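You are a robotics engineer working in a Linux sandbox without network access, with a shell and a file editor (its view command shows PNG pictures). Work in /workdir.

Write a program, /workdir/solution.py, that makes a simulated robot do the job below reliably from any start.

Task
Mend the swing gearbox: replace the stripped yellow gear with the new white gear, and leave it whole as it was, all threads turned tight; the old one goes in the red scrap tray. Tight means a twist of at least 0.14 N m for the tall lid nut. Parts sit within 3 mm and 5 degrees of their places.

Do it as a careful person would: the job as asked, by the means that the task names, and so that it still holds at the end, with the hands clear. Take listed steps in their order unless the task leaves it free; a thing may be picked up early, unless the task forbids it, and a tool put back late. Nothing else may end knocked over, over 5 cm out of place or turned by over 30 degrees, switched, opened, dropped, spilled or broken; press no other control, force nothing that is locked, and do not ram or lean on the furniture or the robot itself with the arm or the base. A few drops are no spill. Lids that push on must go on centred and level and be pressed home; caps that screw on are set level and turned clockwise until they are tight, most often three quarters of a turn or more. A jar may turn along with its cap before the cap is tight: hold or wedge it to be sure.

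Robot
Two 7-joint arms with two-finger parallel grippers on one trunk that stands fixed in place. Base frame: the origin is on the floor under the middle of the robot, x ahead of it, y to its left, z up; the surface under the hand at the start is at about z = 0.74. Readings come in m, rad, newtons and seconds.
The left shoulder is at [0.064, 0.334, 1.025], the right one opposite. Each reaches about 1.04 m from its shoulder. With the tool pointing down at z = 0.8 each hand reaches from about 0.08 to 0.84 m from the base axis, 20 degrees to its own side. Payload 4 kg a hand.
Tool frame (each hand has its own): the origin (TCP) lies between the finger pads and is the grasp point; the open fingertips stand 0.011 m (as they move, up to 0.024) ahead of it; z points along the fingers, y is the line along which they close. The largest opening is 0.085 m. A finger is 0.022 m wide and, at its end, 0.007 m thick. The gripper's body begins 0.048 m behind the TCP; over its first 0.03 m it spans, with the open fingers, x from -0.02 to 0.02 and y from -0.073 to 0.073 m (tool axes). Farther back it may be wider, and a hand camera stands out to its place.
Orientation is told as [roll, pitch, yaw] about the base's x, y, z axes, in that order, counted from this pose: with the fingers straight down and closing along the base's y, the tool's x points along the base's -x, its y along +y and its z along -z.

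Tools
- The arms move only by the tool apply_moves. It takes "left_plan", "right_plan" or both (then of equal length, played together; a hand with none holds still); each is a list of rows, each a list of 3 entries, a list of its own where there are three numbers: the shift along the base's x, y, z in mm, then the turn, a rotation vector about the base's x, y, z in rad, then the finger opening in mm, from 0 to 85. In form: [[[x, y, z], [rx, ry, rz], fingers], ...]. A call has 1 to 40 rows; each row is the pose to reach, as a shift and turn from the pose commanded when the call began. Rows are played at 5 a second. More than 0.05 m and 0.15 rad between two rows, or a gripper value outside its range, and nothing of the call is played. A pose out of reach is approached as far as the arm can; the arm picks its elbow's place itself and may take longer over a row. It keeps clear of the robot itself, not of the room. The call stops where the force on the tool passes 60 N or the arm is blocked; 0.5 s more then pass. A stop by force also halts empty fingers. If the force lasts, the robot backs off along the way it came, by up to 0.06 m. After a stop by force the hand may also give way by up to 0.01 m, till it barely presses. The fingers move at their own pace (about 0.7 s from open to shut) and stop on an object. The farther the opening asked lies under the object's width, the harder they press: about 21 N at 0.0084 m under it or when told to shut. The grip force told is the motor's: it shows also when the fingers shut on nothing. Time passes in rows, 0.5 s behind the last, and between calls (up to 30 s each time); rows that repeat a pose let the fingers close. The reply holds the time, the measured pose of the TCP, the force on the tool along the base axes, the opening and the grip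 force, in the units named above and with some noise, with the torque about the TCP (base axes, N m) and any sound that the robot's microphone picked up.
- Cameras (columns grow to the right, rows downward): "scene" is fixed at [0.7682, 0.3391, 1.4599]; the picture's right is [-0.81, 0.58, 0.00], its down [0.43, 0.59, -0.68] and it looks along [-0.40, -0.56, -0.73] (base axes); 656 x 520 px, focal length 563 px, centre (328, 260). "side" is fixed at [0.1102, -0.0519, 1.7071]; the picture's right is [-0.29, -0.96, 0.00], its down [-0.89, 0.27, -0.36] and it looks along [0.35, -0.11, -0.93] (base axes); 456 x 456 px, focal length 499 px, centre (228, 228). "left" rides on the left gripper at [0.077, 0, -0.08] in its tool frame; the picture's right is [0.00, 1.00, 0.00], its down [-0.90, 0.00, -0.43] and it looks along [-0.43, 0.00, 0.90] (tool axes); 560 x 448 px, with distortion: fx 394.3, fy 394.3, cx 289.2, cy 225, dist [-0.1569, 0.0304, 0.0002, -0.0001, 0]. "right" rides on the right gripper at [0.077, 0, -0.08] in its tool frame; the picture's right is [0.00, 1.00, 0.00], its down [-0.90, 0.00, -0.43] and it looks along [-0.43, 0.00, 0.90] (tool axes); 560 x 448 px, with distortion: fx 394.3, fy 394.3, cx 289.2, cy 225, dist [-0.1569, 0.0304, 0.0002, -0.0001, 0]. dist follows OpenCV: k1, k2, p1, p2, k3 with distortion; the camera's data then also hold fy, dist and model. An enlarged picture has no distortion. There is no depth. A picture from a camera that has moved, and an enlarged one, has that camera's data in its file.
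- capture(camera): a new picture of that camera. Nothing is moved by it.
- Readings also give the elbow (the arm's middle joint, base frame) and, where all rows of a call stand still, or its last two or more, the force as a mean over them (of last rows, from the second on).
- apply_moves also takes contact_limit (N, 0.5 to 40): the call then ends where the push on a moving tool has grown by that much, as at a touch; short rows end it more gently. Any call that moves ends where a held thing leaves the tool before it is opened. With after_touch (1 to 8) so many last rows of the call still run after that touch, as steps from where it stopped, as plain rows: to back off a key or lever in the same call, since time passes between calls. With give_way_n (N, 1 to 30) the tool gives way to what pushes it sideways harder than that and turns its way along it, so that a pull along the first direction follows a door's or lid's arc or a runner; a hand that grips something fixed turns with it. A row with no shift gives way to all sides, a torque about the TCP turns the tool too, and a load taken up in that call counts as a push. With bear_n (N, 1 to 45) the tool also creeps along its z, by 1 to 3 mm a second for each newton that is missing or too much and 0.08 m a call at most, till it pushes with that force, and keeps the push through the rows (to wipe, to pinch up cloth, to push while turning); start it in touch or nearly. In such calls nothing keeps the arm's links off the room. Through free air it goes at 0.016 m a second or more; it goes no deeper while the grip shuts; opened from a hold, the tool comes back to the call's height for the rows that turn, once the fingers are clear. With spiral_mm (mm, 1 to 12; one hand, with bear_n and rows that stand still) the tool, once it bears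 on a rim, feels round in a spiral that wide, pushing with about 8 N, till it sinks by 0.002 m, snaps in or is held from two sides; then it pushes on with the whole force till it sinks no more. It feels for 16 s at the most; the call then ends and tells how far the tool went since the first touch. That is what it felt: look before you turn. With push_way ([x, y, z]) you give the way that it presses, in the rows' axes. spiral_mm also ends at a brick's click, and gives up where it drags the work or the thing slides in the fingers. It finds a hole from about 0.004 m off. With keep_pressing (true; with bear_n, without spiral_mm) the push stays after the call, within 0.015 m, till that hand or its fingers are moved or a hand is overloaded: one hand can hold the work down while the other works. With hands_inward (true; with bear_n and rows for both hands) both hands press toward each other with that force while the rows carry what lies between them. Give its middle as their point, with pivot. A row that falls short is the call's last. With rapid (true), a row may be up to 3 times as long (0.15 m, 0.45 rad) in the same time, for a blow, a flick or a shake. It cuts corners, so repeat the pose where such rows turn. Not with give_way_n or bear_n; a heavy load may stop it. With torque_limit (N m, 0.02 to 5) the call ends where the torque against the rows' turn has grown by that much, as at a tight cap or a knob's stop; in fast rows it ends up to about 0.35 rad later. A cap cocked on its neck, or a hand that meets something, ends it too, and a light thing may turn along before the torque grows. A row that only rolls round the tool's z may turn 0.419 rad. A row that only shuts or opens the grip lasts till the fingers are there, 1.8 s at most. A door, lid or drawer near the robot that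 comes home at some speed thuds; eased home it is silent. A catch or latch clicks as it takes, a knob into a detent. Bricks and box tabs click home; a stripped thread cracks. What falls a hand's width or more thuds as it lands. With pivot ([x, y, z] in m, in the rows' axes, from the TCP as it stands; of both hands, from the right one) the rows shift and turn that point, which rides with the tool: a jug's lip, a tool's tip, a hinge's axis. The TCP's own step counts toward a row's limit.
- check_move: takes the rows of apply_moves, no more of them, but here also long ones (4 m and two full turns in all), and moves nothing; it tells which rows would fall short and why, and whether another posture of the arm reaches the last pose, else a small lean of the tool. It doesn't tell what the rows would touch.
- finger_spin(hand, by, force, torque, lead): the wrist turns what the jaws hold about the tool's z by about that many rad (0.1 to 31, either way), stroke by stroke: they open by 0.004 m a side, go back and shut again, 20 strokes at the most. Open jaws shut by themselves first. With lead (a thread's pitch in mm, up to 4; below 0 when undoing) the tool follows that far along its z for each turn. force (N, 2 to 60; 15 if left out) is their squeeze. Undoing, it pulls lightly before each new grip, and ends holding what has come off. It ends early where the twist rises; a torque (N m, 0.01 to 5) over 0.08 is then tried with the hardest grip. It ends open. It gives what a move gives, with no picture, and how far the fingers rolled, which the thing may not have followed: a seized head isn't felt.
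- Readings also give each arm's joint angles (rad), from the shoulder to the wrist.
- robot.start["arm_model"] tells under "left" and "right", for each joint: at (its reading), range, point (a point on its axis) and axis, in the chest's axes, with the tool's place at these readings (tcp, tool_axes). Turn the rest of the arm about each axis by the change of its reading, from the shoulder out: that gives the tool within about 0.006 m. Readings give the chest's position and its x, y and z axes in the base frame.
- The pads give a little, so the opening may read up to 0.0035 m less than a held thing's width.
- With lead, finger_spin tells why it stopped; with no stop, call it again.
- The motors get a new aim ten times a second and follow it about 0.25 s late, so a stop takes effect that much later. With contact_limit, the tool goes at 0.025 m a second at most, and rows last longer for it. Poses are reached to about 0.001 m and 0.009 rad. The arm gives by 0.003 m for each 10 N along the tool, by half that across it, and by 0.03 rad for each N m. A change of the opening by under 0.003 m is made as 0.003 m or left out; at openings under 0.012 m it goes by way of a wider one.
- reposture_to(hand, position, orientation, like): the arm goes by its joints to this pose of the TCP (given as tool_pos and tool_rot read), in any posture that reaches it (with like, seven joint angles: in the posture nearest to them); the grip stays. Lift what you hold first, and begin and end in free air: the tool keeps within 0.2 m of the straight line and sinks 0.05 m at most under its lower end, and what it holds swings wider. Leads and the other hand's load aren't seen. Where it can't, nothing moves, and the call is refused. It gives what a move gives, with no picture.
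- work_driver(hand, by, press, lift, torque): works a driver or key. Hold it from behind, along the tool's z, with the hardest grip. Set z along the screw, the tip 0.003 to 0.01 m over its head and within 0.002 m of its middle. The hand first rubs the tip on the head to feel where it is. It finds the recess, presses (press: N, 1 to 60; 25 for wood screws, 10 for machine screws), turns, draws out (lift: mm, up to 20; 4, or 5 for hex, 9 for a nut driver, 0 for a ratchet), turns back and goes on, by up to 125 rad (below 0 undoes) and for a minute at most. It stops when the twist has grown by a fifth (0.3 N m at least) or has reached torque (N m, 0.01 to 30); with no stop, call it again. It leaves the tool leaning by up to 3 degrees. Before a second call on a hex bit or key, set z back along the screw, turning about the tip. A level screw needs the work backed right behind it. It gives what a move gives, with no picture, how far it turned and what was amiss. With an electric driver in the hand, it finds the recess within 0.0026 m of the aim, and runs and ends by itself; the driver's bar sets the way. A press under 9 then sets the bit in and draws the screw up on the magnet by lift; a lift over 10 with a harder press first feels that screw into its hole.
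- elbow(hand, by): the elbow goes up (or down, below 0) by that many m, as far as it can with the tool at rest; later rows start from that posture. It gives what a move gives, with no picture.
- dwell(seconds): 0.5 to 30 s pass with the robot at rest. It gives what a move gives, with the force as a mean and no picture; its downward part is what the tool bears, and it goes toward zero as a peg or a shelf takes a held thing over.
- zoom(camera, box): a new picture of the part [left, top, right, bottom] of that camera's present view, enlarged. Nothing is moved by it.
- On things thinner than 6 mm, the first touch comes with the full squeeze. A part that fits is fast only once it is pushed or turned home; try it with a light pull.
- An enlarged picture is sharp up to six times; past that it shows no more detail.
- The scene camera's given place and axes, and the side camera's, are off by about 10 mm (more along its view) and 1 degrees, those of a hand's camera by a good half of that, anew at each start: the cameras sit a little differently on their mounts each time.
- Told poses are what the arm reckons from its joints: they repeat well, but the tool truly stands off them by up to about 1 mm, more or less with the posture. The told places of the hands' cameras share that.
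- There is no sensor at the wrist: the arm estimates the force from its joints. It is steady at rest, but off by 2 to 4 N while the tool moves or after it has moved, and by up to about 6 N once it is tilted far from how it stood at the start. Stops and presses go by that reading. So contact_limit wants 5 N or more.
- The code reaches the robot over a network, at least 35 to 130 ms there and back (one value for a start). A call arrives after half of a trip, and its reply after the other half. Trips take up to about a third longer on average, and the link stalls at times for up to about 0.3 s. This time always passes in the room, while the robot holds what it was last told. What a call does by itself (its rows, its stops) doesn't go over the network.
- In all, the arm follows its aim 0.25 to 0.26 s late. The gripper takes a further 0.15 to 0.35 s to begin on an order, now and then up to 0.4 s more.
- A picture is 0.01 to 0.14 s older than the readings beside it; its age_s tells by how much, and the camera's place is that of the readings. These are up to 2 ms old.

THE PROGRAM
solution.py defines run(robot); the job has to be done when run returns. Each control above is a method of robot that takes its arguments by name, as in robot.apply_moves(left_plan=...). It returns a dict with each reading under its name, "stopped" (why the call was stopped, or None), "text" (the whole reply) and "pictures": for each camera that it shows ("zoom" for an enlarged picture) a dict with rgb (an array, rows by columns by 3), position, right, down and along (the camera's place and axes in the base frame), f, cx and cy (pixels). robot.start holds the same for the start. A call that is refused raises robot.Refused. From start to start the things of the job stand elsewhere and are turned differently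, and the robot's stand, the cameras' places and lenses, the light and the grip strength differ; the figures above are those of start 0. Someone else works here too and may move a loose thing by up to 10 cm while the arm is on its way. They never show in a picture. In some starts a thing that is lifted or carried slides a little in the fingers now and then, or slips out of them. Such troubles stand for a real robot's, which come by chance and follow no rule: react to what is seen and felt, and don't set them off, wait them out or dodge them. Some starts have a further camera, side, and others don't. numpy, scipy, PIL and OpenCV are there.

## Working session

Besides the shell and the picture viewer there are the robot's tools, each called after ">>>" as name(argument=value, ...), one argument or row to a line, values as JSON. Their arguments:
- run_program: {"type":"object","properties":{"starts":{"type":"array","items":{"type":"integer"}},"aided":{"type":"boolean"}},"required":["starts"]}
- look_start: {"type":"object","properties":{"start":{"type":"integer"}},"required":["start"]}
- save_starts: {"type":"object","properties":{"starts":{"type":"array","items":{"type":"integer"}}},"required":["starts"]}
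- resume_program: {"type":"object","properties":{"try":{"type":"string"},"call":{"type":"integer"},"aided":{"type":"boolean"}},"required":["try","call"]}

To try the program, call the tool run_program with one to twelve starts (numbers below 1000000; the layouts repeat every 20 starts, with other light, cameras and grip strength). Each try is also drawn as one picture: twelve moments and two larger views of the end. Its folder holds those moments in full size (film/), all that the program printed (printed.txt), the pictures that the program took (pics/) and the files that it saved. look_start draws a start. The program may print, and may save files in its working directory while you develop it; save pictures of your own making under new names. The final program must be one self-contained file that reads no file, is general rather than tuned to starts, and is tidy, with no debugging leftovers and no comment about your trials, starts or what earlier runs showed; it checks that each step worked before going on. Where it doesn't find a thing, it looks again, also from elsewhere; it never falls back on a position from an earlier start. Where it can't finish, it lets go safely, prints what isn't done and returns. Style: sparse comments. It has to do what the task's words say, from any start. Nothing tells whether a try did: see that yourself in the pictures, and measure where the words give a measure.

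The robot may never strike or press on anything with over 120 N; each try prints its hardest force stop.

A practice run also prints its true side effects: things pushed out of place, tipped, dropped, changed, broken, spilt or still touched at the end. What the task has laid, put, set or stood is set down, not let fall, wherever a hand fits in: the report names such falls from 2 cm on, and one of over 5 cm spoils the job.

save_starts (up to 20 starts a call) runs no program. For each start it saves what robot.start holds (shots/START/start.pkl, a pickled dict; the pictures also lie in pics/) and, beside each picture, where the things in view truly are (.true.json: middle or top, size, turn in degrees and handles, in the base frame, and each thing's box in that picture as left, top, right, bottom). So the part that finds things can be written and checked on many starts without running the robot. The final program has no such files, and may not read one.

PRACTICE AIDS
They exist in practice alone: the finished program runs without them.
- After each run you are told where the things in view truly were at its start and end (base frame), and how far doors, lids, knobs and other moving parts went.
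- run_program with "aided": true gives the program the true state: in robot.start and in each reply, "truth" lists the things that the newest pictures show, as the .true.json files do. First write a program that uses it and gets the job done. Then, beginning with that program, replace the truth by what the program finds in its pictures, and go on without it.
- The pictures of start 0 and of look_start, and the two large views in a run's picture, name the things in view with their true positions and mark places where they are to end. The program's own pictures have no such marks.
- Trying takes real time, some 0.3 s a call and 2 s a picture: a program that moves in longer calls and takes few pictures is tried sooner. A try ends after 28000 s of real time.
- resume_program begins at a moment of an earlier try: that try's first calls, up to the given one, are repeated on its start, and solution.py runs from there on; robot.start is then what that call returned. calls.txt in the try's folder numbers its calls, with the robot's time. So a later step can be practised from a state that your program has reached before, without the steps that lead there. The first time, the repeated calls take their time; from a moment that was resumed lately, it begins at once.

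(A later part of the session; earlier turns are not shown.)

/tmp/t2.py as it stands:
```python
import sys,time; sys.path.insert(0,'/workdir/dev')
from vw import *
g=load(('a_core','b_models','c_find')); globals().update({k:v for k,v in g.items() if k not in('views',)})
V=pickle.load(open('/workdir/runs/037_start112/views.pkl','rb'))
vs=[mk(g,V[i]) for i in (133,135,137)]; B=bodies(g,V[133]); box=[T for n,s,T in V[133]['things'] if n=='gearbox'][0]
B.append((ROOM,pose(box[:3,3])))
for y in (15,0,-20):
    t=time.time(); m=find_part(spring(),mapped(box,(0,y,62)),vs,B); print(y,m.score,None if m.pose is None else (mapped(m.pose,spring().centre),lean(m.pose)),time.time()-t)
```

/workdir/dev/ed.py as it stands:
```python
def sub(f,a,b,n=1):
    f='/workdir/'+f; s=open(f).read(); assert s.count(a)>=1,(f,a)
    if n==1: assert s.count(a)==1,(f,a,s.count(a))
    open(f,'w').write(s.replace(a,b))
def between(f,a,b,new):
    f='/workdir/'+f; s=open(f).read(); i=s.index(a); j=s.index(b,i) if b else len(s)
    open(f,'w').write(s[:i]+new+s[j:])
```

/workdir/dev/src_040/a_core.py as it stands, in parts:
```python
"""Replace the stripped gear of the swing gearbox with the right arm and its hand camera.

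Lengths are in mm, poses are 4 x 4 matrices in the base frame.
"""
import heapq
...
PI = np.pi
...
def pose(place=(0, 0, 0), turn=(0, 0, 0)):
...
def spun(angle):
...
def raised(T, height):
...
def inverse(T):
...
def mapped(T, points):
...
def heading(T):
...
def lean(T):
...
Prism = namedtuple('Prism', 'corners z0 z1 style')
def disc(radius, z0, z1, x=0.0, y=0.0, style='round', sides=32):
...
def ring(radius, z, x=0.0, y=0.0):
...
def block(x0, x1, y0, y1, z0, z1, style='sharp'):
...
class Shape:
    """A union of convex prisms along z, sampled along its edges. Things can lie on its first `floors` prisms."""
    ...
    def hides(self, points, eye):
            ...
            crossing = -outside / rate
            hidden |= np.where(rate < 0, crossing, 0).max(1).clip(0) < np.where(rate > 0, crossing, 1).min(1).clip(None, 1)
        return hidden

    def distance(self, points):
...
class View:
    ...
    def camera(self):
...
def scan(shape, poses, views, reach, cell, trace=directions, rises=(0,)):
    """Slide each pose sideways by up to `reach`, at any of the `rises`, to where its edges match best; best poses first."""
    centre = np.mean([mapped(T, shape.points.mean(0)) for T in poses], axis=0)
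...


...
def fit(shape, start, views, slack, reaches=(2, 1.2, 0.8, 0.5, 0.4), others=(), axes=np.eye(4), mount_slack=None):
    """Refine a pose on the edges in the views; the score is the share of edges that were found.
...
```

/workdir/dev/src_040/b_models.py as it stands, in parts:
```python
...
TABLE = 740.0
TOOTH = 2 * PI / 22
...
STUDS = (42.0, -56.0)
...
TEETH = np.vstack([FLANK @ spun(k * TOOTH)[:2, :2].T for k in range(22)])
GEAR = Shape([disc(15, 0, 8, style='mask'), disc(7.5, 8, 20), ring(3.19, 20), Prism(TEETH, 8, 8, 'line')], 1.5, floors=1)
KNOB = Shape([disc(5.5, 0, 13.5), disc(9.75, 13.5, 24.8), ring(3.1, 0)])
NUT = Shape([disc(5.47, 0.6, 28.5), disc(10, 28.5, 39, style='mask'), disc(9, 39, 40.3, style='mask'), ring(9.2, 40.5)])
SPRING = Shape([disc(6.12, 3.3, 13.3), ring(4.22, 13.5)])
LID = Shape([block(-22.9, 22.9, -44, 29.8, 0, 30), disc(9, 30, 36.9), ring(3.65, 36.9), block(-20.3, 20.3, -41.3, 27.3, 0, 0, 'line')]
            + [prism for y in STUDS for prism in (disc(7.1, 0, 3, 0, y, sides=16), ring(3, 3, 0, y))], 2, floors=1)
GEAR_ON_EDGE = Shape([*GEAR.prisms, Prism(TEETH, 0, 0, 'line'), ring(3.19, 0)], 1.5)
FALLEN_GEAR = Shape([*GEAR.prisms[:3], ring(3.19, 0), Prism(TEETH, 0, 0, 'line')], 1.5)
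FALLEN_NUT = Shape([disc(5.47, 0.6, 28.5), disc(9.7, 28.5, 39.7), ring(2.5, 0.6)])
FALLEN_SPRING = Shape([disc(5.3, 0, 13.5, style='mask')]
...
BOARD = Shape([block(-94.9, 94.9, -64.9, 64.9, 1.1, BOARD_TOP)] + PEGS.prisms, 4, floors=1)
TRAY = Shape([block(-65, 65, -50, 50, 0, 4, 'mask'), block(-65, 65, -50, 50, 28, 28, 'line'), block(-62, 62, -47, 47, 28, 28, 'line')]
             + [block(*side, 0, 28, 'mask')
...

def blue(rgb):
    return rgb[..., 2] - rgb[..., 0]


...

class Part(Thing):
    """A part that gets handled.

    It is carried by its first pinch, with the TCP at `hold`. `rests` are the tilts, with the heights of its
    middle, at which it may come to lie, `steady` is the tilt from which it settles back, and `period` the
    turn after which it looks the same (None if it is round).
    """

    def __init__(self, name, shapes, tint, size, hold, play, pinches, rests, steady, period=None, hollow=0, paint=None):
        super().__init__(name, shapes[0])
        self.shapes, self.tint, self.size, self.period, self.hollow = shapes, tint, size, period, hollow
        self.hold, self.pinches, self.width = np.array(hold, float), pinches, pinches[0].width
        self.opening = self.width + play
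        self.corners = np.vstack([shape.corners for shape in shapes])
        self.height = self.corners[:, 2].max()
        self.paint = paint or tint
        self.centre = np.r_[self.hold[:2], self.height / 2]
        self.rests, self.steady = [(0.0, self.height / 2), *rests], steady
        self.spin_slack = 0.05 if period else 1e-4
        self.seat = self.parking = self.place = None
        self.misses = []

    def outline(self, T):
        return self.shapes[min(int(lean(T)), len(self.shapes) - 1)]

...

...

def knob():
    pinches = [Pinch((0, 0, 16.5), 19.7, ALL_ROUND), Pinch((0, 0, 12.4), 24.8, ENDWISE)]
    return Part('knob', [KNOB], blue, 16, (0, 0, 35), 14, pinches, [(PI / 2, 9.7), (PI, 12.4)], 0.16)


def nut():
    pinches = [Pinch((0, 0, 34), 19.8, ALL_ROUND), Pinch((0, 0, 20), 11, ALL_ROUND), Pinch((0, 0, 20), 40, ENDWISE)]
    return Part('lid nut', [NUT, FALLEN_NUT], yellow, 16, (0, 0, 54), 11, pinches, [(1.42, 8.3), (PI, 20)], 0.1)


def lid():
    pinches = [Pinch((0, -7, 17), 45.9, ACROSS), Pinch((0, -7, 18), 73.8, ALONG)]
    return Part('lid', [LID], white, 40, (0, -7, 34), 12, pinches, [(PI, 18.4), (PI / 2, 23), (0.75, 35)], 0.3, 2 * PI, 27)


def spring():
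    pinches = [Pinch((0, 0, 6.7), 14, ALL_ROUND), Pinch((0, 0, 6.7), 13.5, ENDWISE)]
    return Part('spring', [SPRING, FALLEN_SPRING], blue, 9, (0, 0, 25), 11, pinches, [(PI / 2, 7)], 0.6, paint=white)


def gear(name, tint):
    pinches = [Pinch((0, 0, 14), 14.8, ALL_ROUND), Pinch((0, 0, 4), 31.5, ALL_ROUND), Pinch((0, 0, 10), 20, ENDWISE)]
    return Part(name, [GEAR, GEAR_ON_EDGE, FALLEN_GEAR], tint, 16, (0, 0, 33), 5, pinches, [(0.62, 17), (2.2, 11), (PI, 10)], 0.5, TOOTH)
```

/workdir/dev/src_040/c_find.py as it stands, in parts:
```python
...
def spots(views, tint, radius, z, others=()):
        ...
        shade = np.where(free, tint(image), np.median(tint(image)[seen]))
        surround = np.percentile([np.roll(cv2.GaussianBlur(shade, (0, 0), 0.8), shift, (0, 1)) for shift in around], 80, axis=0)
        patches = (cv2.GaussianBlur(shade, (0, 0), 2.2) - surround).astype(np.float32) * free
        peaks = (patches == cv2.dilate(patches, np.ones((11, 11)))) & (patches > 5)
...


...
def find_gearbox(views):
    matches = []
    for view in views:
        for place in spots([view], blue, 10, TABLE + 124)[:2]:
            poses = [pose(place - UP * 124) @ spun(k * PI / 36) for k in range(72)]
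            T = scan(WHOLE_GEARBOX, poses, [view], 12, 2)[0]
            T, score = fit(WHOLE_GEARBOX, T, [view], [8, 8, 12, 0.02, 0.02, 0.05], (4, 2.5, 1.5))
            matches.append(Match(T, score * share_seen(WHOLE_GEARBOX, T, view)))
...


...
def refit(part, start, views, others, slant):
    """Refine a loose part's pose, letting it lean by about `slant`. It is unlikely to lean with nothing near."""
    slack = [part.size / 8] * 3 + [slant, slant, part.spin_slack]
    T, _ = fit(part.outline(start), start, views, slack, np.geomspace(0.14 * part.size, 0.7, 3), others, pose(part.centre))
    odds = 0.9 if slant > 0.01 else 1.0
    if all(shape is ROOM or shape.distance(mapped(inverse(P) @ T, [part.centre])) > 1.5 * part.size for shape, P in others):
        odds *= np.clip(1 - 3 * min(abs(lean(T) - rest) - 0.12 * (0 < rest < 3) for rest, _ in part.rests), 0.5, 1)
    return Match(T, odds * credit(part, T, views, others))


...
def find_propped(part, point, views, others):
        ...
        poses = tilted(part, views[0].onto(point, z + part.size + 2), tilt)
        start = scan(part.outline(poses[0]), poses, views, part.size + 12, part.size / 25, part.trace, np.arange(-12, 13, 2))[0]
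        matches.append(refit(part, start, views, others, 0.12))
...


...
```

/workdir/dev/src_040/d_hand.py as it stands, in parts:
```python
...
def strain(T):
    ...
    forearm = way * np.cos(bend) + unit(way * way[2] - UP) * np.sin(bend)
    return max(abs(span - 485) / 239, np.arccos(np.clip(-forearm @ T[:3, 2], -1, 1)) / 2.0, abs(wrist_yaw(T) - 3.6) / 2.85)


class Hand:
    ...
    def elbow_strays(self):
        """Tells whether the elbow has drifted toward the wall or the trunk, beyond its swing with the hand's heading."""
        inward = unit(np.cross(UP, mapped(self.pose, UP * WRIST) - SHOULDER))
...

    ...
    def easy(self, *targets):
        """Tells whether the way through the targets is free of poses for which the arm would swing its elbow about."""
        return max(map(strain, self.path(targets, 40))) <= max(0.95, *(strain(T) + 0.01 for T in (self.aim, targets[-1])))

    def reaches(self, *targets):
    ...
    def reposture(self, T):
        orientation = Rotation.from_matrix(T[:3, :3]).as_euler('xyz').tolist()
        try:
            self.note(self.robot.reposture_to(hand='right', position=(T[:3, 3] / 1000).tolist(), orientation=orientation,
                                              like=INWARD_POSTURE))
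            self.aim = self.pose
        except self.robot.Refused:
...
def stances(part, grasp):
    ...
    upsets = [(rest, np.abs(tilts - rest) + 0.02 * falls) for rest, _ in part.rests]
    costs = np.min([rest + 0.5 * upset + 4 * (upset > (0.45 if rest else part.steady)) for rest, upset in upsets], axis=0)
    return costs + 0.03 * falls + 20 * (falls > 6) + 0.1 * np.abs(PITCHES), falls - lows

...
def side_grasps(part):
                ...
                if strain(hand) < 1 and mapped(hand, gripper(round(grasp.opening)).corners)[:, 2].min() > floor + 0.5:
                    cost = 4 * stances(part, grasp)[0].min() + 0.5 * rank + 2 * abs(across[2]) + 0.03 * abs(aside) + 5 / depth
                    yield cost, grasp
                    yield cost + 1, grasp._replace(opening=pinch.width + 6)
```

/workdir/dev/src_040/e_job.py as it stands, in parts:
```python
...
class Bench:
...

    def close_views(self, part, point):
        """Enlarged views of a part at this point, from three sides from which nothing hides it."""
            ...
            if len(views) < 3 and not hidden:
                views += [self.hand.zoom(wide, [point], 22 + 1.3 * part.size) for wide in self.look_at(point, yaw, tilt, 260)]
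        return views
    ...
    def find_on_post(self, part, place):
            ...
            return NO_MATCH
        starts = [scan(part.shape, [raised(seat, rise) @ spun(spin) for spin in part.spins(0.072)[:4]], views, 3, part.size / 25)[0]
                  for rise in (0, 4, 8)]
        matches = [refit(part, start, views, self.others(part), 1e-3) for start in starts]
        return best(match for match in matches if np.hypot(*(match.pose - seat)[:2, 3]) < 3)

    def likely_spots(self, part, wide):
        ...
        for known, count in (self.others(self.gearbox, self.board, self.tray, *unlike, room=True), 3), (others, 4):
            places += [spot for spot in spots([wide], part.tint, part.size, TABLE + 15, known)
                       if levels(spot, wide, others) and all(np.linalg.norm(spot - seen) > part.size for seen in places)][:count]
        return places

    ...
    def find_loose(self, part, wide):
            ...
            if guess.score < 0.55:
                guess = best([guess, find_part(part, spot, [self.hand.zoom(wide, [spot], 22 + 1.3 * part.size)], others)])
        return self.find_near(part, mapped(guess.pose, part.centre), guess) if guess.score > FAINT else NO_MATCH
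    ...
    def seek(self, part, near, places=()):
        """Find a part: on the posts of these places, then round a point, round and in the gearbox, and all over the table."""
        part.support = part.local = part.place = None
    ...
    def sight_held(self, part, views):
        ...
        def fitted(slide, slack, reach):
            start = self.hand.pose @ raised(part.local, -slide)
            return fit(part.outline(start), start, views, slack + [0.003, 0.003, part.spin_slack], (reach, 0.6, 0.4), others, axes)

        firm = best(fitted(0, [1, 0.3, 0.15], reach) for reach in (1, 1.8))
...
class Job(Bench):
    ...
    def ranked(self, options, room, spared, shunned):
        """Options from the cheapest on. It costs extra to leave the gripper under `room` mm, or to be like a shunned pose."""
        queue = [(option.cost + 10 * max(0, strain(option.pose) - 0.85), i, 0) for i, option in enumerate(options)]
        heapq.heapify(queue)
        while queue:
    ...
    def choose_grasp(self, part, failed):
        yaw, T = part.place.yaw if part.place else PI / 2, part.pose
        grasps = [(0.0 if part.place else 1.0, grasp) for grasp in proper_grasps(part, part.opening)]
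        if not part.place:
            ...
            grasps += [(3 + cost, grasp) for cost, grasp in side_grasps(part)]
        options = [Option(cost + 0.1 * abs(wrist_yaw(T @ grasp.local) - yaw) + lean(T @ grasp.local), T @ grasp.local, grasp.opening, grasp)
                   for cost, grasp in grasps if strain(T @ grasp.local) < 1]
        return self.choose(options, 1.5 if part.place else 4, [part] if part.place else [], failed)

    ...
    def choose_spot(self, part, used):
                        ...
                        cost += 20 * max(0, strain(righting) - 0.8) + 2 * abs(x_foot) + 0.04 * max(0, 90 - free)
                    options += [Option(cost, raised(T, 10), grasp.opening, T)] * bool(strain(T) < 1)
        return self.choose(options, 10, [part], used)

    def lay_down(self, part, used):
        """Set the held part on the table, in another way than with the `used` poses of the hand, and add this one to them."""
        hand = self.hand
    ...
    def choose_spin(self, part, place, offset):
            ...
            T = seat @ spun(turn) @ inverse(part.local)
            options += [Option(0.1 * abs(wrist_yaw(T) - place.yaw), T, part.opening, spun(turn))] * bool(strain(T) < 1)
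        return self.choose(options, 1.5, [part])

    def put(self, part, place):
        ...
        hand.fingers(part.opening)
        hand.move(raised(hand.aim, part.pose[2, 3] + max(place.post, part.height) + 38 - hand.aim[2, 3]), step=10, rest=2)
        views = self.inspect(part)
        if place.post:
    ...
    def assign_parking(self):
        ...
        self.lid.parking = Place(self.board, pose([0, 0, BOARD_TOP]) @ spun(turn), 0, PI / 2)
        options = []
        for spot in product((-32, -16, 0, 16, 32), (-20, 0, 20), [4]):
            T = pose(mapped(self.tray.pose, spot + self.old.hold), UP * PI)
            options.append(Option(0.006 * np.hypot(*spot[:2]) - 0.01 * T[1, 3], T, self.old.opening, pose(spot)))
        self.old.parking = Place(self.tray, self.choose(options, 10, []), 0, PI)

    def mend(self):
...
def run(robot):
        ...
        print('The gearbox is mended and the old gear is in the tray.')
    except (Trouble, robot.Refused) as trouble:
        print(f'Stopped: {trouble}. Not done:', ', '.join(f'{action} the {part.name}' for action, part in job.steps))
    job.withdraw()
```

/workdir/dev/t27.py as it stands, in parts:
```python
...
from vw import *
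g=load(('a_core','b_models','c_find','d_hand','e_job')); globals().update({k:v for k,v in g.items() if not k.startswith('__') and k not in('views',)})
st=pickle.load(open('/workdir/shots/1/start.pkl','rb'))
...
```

```bash
cd /workdir && python3 - <<'E'
import sys; sys.path.insert(0,'dev')
from ed import *
A,B,C,D,J=['src/%s.py'%n for n in ('a_core','b_models','c_find','d_hand','e_job')]
sub(A,'''"""Replace the stripped gear of the swing gearbox with the right arm and its hand camera.

Lengths are in mm, poses are 4 x 4 matrices in the base frame.
"""''','''"""Replace the stripped gear of the swing gearbox, with the right arm and its hand camera.

Things are found by fitting edge models to pictures. The knob, nuts, lid and spring wait on the parts board
while the gears are swapped. Lengths are in mm, poses are 4 x 4 matrices in the base frame.
"""''')
sub(A,'''            hidden |= np.where(rate < 0, crossing, 0).max(1).clip(0) < np.where(rate > 0, crossing, 1).min(1).clip(None, 1)
''','''            entry, leave = np.where(rate < 0, crossing, 0).max(1), np.where(rate > 0, crossing, 1).min(1)
            hidden |= entry.clip(0) < leave.clip(None, 1)
''')
sub(A,'''"""Slide each pose sideways by up to `reach`, at any of the `rises`, to where its edges match best; best poses first."""''',
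      '''"""Slide each pose by up to `reach`, at any of the `rises`, to where its edges match best; best poses first."""''')
between(B,'GEAR = Shape(','KNOB = ','''GEAR = Shape([disc(15, 0, 8, style='mask'), disc(7.5, 8, 20), ring(3.19, 20), Prism(TEETH, 8, 8, 'line')],
             1.5, floors=1)
''')
between(B,'LID = Shape(','GEAR_ON_EDGE','''LID = Shape([block(-22.9, 22.9, -44, 29.8, 0, 30), disc(9, 30, 36.9), ring(3.65, 36.9),
             block(-20.3, 20.3, -41.3, 27.3, 0, 0, 'line')]
            + [prism for y in STUDS for prism in (disc(7.1, 0, 3, 0, y, sides=16), ring(3, 3, 0, y))], 2, floors=1)
''')
between(B,'TRAY = Shape(','def blue(','''TRAY_WALLS = [block(*sides, 0, 28, 'mask')
              for sides in ((-65, -62, -50, 50), (62, 65, -50, 50), (-65, 65, -50, -47), (-65, 65, 47, 50))]
TRAY = Shape([block(-65, 65, -50, 50, 0, 4, 'mask'), block(-65, 65, -50, 50, 28, 28, 'line'),
              block(-62, 62, -47, 47, 28, 28, 'line'), *TRAY_WALLS], 3, floors=1)

# Round the gearbox: the table, and room that the hand keeps out of (wall, window sill, leaflet, the far left).
ROOM = Shape([block(*sides, 'mask') for sides in (
    (-205, 900, -330, 900, -100, 0), (-900, 900, -900, -340, 0, 900), (-900, 105, -900, -295, 260, 310),
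    (200, 900, -900, 900, 0, 60), (230, 900, -900, 900, 0, 130), (265, 900, -900, 900, 0, 300),
    (-900, 900, 400, 900, 0, 60))], floors=1)


''')
between(B,'class Part(Thing):','    def outline(','''class Part(Thing):
    """A part that gets handled.

    It is carried by its first pinch, with the TCP at `hold`. `rests` are the tilts, with the heights of its
    middle, at which it may come to lie, `steady` is the tilt from which it settles back, and `period` the
    turn after which it looks the same (None if it is round). `tint` sets it off from afar, `paint` from near.
    """

    def __init__(self, name, shapes, tint, pinches, size, hold, play, rests, steady, period=None, hollow=0, paint=None):
        super().__init__(name, shapes[0])
        self.shapes, self.size, self.period, self.hollow = shapes, size, period, hollow
        self.tint, self.paint = tint, paint or tint
        self.hold, self.pinches, self.width = np.array(hold, float), pinches, pinches[0].width
        self.opening = self.width + play
        self.corners = np.vstack([shape.corners for shape in shapes])
        self.height = self.corners[:, 2].max()
        self.centre = np.r_[self.hold[:2], self.height / 2]
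        self.rests, self.steady = [(0.0, self.height / 2), *rests], steady
        self.spin_slack = 0.05 if period else 1e-4
        self.seat = self.parking = self.place = None
        self.misses = []

''')
between(B,'def knob():',None,'''def knob():
    pinches = [Pinch((0, 0, 16.5), 19.7, ALL_ROUND), Pinch((0, 0, 12.4), 24.8, ENDWISE)]
    return Part('knob', [KNOB], blue, pinches, size=16, hold=(0, 0, 35), play=14,
                rests=[(PI / 2, 9.7), (PI, 12.4)], steady=0.16)


def nut():
    pinches = [Pinch((0, 0, 34), 19.8, ALL_ROUND), Pinch((0, 0, 20), 11, ALL_ROUND), Pinch((0, 0, 20), 40, ENDWISE)]
    return Part('lid nut', [NUT, FALLEN_NUT], yellow, pinches, size=16, hold=(0, 0, 54), play=11,
                rests=[(1.42, 8.3), (PI, 20)], steady=0.1)


def lid():
    pinches = [Pinch((0, -7, 17), 45.9, ACROSS), Pinch((0, -7, 18), 73.8, ALONG)]
    return Part('lid', [LID], white, pinches, size=40, hold=(0, -7, 34), play=12,
                rests=[(PI, 18.4), (PI / 2, 23), (0.75, 35)], steady=0.3, period=2 * PI, hollow=27)


def spring():
    pinches = [Pinch((0, 0, 6.7), 14, ALL_ROUND), Pinch((0, 0, 6.7), 13.5, ENDWISE)]
    return Part('spring', [SPRING, FALLEN_SPRING], blue, pinches, size=9, hold=(0, 0, 25), play=11,
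                rests=[(PI / 2, 7)], steady=0.6, paint=white)


def gear(name, tint):
    pinches = [Pinch((0, 0, 14), 14.8, ALL_ROUND), Pinch((0, 0, 4), 31.5, ALL_ROUND), Pinch((0, 0, 10), 20, ENDWISE)]
    return Part(name, [GEAR, GEAR_ON_EDGE, FALLEN_GEAR], tint, pinches, size=16, hold=(0, 0, 33), play=5,
                rests=[(0.62, 17), (2.2, 11), (PI, 10)], steady=0.5, period=TOOTH)
''')
sub(C,'''        surround = np.percentile([np.roll(cv2.GaussianBlur(shade, (0, 0), 0.8), shift, (0, 1)) for shift in around], 80, axis=0)
''','''        smooth = cv2.GaussianBlur(shade, (0, 0), 0.8)
        surround = np.percentile([np.roll(smooth, shift, (0, 1)) for shift in around], 80, axis=0)
''')
sub(C,'''    slack = [part.size / 8] * 3 + [slant, slant, part.spin_slack]
    T, _ = fit(part.outline(start), start, views, slack, np.geomspace(0.14 * part.size, 0.7, 3), others, pose(part.centre))
    odds = 0.9 if slant > 0.01 else 1.0
    if all(shape is ROOM or shape.distance(mapped(inverse(P) @ T, [part.centre])) > 1.5 * part.size for shape, P in others):
''','''    slack, reaches = [part.size / 8] * 3 + [slant, slant, part.spin_slack], np.geomspace(0.14 * part.size, 0.7, 3)
    T, _ = fit(part.outline(start), start, views, slack, reaches, others, pose(part.centre))
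    odds, middle = 0.9 if slant > 0.01 else 1.0, mapped(T, [part.centre])
    if all(shape is ROOM or shape.distance(mapped(inverse(P), middle)) > 1.5 * part.size for shape, P in others):
''')
sub(C,'''    matches = []
    for z, tilt in product(levels(point, views[0], others), np.arange(0.2, max(part.rests)[0], 0.21)):''','''    matches, rises = [], np.arange(-12, 13, 2)
    for z, tilt in product(levels(point, views[0], others), np.arange(0.2, max(part.rests)[0], 0.21)):''')
sub(C,"part.trace, np.arange(-12, 13, 2))[0]","part.trace, rises)[0]")
sub(D,'''    return max(abs(span - 485) / 239, np.arccos(np.clip(-forearm @ T[:3, 2], -1, 1)) / 2.0, abs(wrist_yaw(T) - 3.6) / 2.85)
''','''    wrist_bend = np.arccos(np.clip(-forearm @ T[:3, 2], -1, 1))
    return max(abs(span - 485) / 239, wrist_bend / 2.0, abs(wrist_yaw(T) - 3.6) / 2.85)
''')
sub(D,"has drifted toward the wall or the trunk, beyond its swing with the hand's heading.","has drifted toward the wall or the trunk, beyond its swing with the heading.")
sub(D,'''        """Tells whether the way through the targets is free of poses for which the arm would swing its elbow about."""
        return max(map(strain, self.path(targets, 40))) <= max(0.95, *(strain(T) + 0.01 for T in (self.aim, targets[-1])))
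''','''        """Tells whether the way through the targets stays off the limits at which the arm swings its elbow about."""
        bound = max(0.95, strain(self.aim) + 0.01, strain(targets[-1]) + 0.01)
        return all(strain(T) <= bound for T in self.path(targets, 40))
''')
sub(D,'''        orientation = Rotation.from_matrix(T[:3, :3]).as_euler('xyz').tolist()
        try:
            self.note(self.robot.reposture_to(hand='right', position=(T[:3, 3] / 1000).tolist(), orientation=orientation,
                                              like=INWARD_POSTURE))
''','''        place, angles = (T[:3, 3] / 1000).tolist(), Rotation.from_matrix(T[:3, :3]).as_euler('xyz').tolist()
        try:
            self.note(self.robot.reposture_to(hand='right', position=place, orientation=angles, like=INWARD_POSTURE))
''')
sub(D,'''    costs = np.min([rest + 0.5 * upset + 4 * (upset > (0.45 if rest else part.steady)) for rest, upset in upsets], axis=0)
''','''    costs = np.min([rest + 0.5 * upset + 4 * (upset > (0.45 if rest else part.steady)) for rest, upset in upsets], 0)
''')
sub(D,'''                    cost = 4 * stances(part, grasp)[0].min() + 0.5 * rank + 2 * abs(across[2]) + 0.03 * abs(aside) + 5 / depth
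''','''                    cost = 4 * stances(part, grasp)[0].min() + 0.5 * rank
                    cost += 2 * abs(across[2]) + 0.03 * abs(aside) + 5 / depth
''')
sub(J,'''    def close_views(self, part, point):''','''    def enlarged(self, part, wide, point):
        return self.hand.zoom(wide, [point], 22 + 1.3 * part.size)

    def close_views(self, part, point):''')
sub(J,"[self.hand.zoom(wide, [point], 22 + 1.3 * part.size) for wide in self.look_at(point, yaw, tilt, 260)]","[self.enlarged(part, wide, point) for wide in self.look_at(point, yaw, tilt, 260)]")
sub(J,"[self.hand.zoom(wide, [spot], 22 + 1.3 * part.size)]","[self.enlarged(part, wide, spot)]")
sub(J,'''        starts = [scan(part.shape, [raised(seat, rise) @ spun(spin) for spin in part.spins(0.072)[:4]], views, 3, part.size / 25)[0]
                  for rise in (0, 4, 8)]
        matches = [refit(part, start, views, self.others(part), 1e-3) for start in starts]
''','''        matches = []
        for rise in 0, 4, 8:
            poses = [raised(seat, rise) @ spun(spin) for spin in part.spins(0.072)[:4]]
            start = scan(part.shape, poses, views, 3, part.size / 25)[0]
            matches.append(refit(part, start, views, self.others(part), 1e-3))
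''')
sub(J,'''            places += [spot for spot in spots([wide], part.tint, part.size, TABLE + 15, known)
                       if levels(spot, wide, others) and all(np.linalg.norm(spot - seen) > part.size for seen in places)][:count]
''','''            fresh = [spot for spot in spots([wide], part.tint, part.size, TABLE + 15, known)
                     if all(np.linalg.norm(spot - seen) > part.size for seen in places)]
            places += [spot for spot in fresh if levels(spot, wide, others)][:count]
''')
sub(J,"Find a part: on the posts of these places, then round a point, round and in the gearbox, and all over the table.","Find a part: on the posts of these places, round a point, round and in the gearbox, all over the table.")
sub(J,'''            start = self.hand.pose @ raised(part.local, -slide)
            return fit(part.outline(start), start, views, slack + [0.003, 0.003, part.spin_slack], (reach, 0.6, 0.4), others, axes)
''','''            start, slack = self.hand.pose @ raised(part.local, -slide), slack + [0.003, 0.003, part.spin_slack]
            return fit(part.outline(start), start, views, slack, (reach, 0.6, 0.4), others, axes)
''')
sub(J,"Options from the cheapest on. It costs extra to leave the gripper under `room` mm, or to be like a shunned pose.","Options from the cheapest on; less than `room` round the gripper, or likeness to a shunned pose, costs.")
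sub(J,'''        options = [Option(cost + 0.1 * abs(wrist_yaw(T @ grasp.local) - yaw) + lean(T @ grasp.local), T @ grasp.local, grasp.opening, grasp)
                   for cost, grasp in grasps if strain(T @ grasp.local) < 1]
''','''        options = []
        for cost, grasp in grasps:
            T = part.pose @ grasp.local
            if strain(T) < 1:
                options.append(Option(cost + 0.1 * abs(wrist_yaw(T) - yaw) + lean(T), T, grasp.opening, grasp))
''')
sub(J,"        yaw, T = part.place.yaw if part.place else PI / 2, part.pose\n","        yaw = part.place.yaw if part.place else PI / 2\n")
sub(J,"Set the held part on the table, in another way than with the `used` poses of the hand, and add this one to them.","Set the held part on the table, with a pose of the hand that is not yet among the `used` ones.")
sub(J,'''        hand.move(raised(hand.aim, part.pose[2, 3] + max(place.post, part.height) + 38 - hand.aim[2, 3]), step=10, rest=2)
''','''        above = part.pose[2, 3] + max(place.post, part.height) + 38
        hand.move(raised(hand.aim, above - hand.aim[2, 3]), step=10, rest=2)
''')
sub(J,'''                    options += [Option(cost, raised(T, 10), grasp.opening, T)] * bool(strain(T) < 1)
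''','''                    options.append(Option(cost, raised(T, 10), grasp.opening, T))
''')
sub(J,'''            options += [Option(0.1 * abs(wrist_yaw(T) - place.yaw), T, part.opening, spun(turn))] * bool(strain(T) < 1)
''','''            options.append(Option(0.1 * abs(wrist_yaw(T) - place.yaw), T, part.opening, spun(turn)))
''')
sub(J,'''            if strain(T) < 1:
                options.append(Option(cost + 0.1 * abs(wrist_yaw(T) - yaw) + lean(T), T, grasp.opening, grasp))
''','''            options.append(Option(cost + 0.1 * abs(wrist_yaw(T) - yaw) + lean(T), T, grasp.opening, grasp))
''')
sub(J,'''        queue = [(option.cost + 10 * max(0, strain(option.pose) - 0.85), i, 0) for i, option in enumerate(options)]
''','''        strains = [strain(option.pose) for option in options]
        queue = [(options[i].cost + 10 * max(0, load - 0.85), i, 0) for i, load in enumerate(strains) if load < 1]
''')
E
dev/build.sh final;  awk 'length>120 {print FILENAME":"FNR": "length": "$0}' src/[a-e]_*.py; sed -n 255,330p src/e_job.py
```

```text
1487 solution.py
        firm = best(fitted(0, [1, 0.3, 0.15], reach) for reach in (1, 1.8))
        slid = best(fitted(slide, [0.1, 0.3, 1], 1) for slide in range(2, 13, 2))
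        sideways = abs((inverse(self.hand.pose) @ firm.pose - part.local)[0, 3])
        match = slid if slid.score > firm.score * (1.15 if sideways < 1.5 else 0.95) else firm
        if match.score > FAINT:
            part.is_at(match.pose)


# ---------------------------------------------------------------- the job

STROKE = (0.9, 5.9)
Option = namedtuple('Option', 'cost pose opening choice')


class Job(Bench):
    def __init__(self, robot):
        super().__init__(robot)
        self.steps = []

    def ranked(self, options, room, spared, shunned):
        """Options from the cheapest on; less than `room` round the gripper, or likeness to a shunned pose, costs."""
        strains = [strain(option.pose) for option in options]
        queue = [(options[i].cost + 10 * max(0, load - 0.85), i, 0) for i, load in enumerate(strains) if load < 1]
        heapq.heapify(queue)
        while queue:
            cost, i, stage = heapq.heappop(queue)
            _, T, opening, _ = options[i]
            if stage < 2 and any(gap(T, bad) < 45 and swing(T, bad) < 0.25 for bad in shunned):
                heapq.heappush(queue, (cost + 6, i, 2))
            elif stage % 2 == 0:
                tight = self.clearance(T, opening, *spared)
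                around = min(self.clearance(way, opening, *spared) for way in (raised(T, 4), T @ pose(UP * 35)))
                if tight > -6:
                    heapq.heappush(queue, (cost + 0.5 * max(0, room - around) + 6 * max(0, -tight), i, stage + 1))
            else:
                yield options[i]

    def choose(self, options, room, spared, failed=()):
        """The best option that is in reach, if need be from a fresh posture."""
        for patience in 6, 40:
            shunned = list(failed)
            for _, T, _, choice in islice(self.ranked(options, room, spared, shunned), patience):
                if self.hand.reaches(*self.route(T), T):
                    return choice
                shunned.append(T)
            self.go_home()
        raise Trouble('a place is out of reach')

    def choose_grasp(self, part, failed):
        yaw = part.place.yaw if part.place else PI / 2
        grasps = [(0.0 if part.place else 1.0, grasp) for grasp in proper_grasps(part, part.opening)]
        if not part.place:
            grasps += [(0.0, grasp) for grasp in proper_grasps(part, part.width + 14)]
            grasps += [(3 + cost, grasp) for cost, grasp in side_grasps(part)]
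        options = []
        for cost, grasp in grasps:
            T = part.pose @ grasp.local
            options.append(Option(cost + 0.1 * abs(wrist_yaw(T) - yaw) + lean(T), T, grasp.opening, grasp))
        return self.choose(options, 1.5 if part.place else 4, [part] if part.place else [], failed)

    def inspect(self, part, *points):
        return self.hand.inspect([part.middle, *points], 10 + 0.8 * part.width)

    def take(self, part):
        """Pick a part up, from above if it stands free."""
        hand, failed = self.hand, []
        for _ in range(8):
            grasp = self.choose_grasp(part, failed)
            post = part.place.post if part.place else 0
            hover = pose(UP * (max(post, part.height) + 38 - part.hold[2] if grasp.proper else 35))
            hand.opening = min(grasp.opening + 12, 85)
            arrived = self.travel(part.pose @ grasp.local @ hover)
            views = self.inspect(part)
            if not self.track(part.support, views):
                continue
            if not self.sight(part, views):
```

```bash
cd /workdir && python3 - <<'E'
import sys; sys.path.insert(0,'dev')
from ed import *
sub('src/e_job.py','''    except (Trouble, robot.Refused) as trouble:
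        print(f'Stopped''','''    except (Trouble, robot.Refused, ValueError, cv2.error) as trouble:
        print(f'Stopped''')
E
dev/build.sh final; OMP_NUM_THREADS=1 timeout 500 python3 dev/t27.py nut,spring,lid 2 2>&1 | cut -c1-250; OMP_NUM_THREADS=1 python3 /tmp/t2.py
```

```text
1487 solution.py
nut [  4. 278.   8.] [w11 l0.30 y2.5 c1.9 -> [-114.   -1.] l1.10 y1.5 s0.74 t0.02] DONE 4s
nut [-23. 222.  20.] [w20 l0.30 y4.1 c0.3 -> [-114.   14.] l1.10 y1.5 s0.77 t0.02] DONE 2s
spring [76. 92.  7.] [w14 l0.00 y5.2 c0.5 -> [-140.   21.] l0.00 y6.0 s0.86 t1.57] [w14 l0.00 y4.4 c2.2 -> [-94.  -6.] l1.10 y1.5 s0.75 t0.47] DONE 3s
spring [-14. -90.   7.] [w14 l0.00 y4.1 c0.6 -> [-136.   15.] l0.00 y4.5 s0.86 t1.57] [w14 l0.00 y4.5 c2.2 -> [-94.  -6.] l1.10 y1.5 s0.75 t0.47] DONE 2s
lid [-89. -32.  18.] [w46 l0.30 y3.1 c4.7 -> [-144.    6.] l1.10 y2.5 s0.55 t1.74] [w46 l0.45 y2.5 c7.1 -> [-134.    9.] l1.10 y1.5 s0.75 t0.02] DONE 1s
lid [-66.  68.  18.] [w46 l0.90 y1.4 c1.3 -> [-130.    9.] l0.65 y2.0 s0.88 t1.59] [w46 l0.75 y2.0 c7.1 -> [-130.    5.] l0.75 y4.0 s0.61 t0.07] DONE 1s
15 0.5434701410617966 (array([ 378.716, -128.769,  806.458]), np.float64(0.00023601914366408764)) 1.5828945636749268
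0 0.5254288971309155 (array([ 378.587, -128.324,  803.588]), np.float64(0.40480186554359815)) 9.227120876312256
-20 0.22258734597462607 (array([ 392.002, -171.039,  795.881]), np.float64(8.373109657759732e-05)) 8.969028234481812
```

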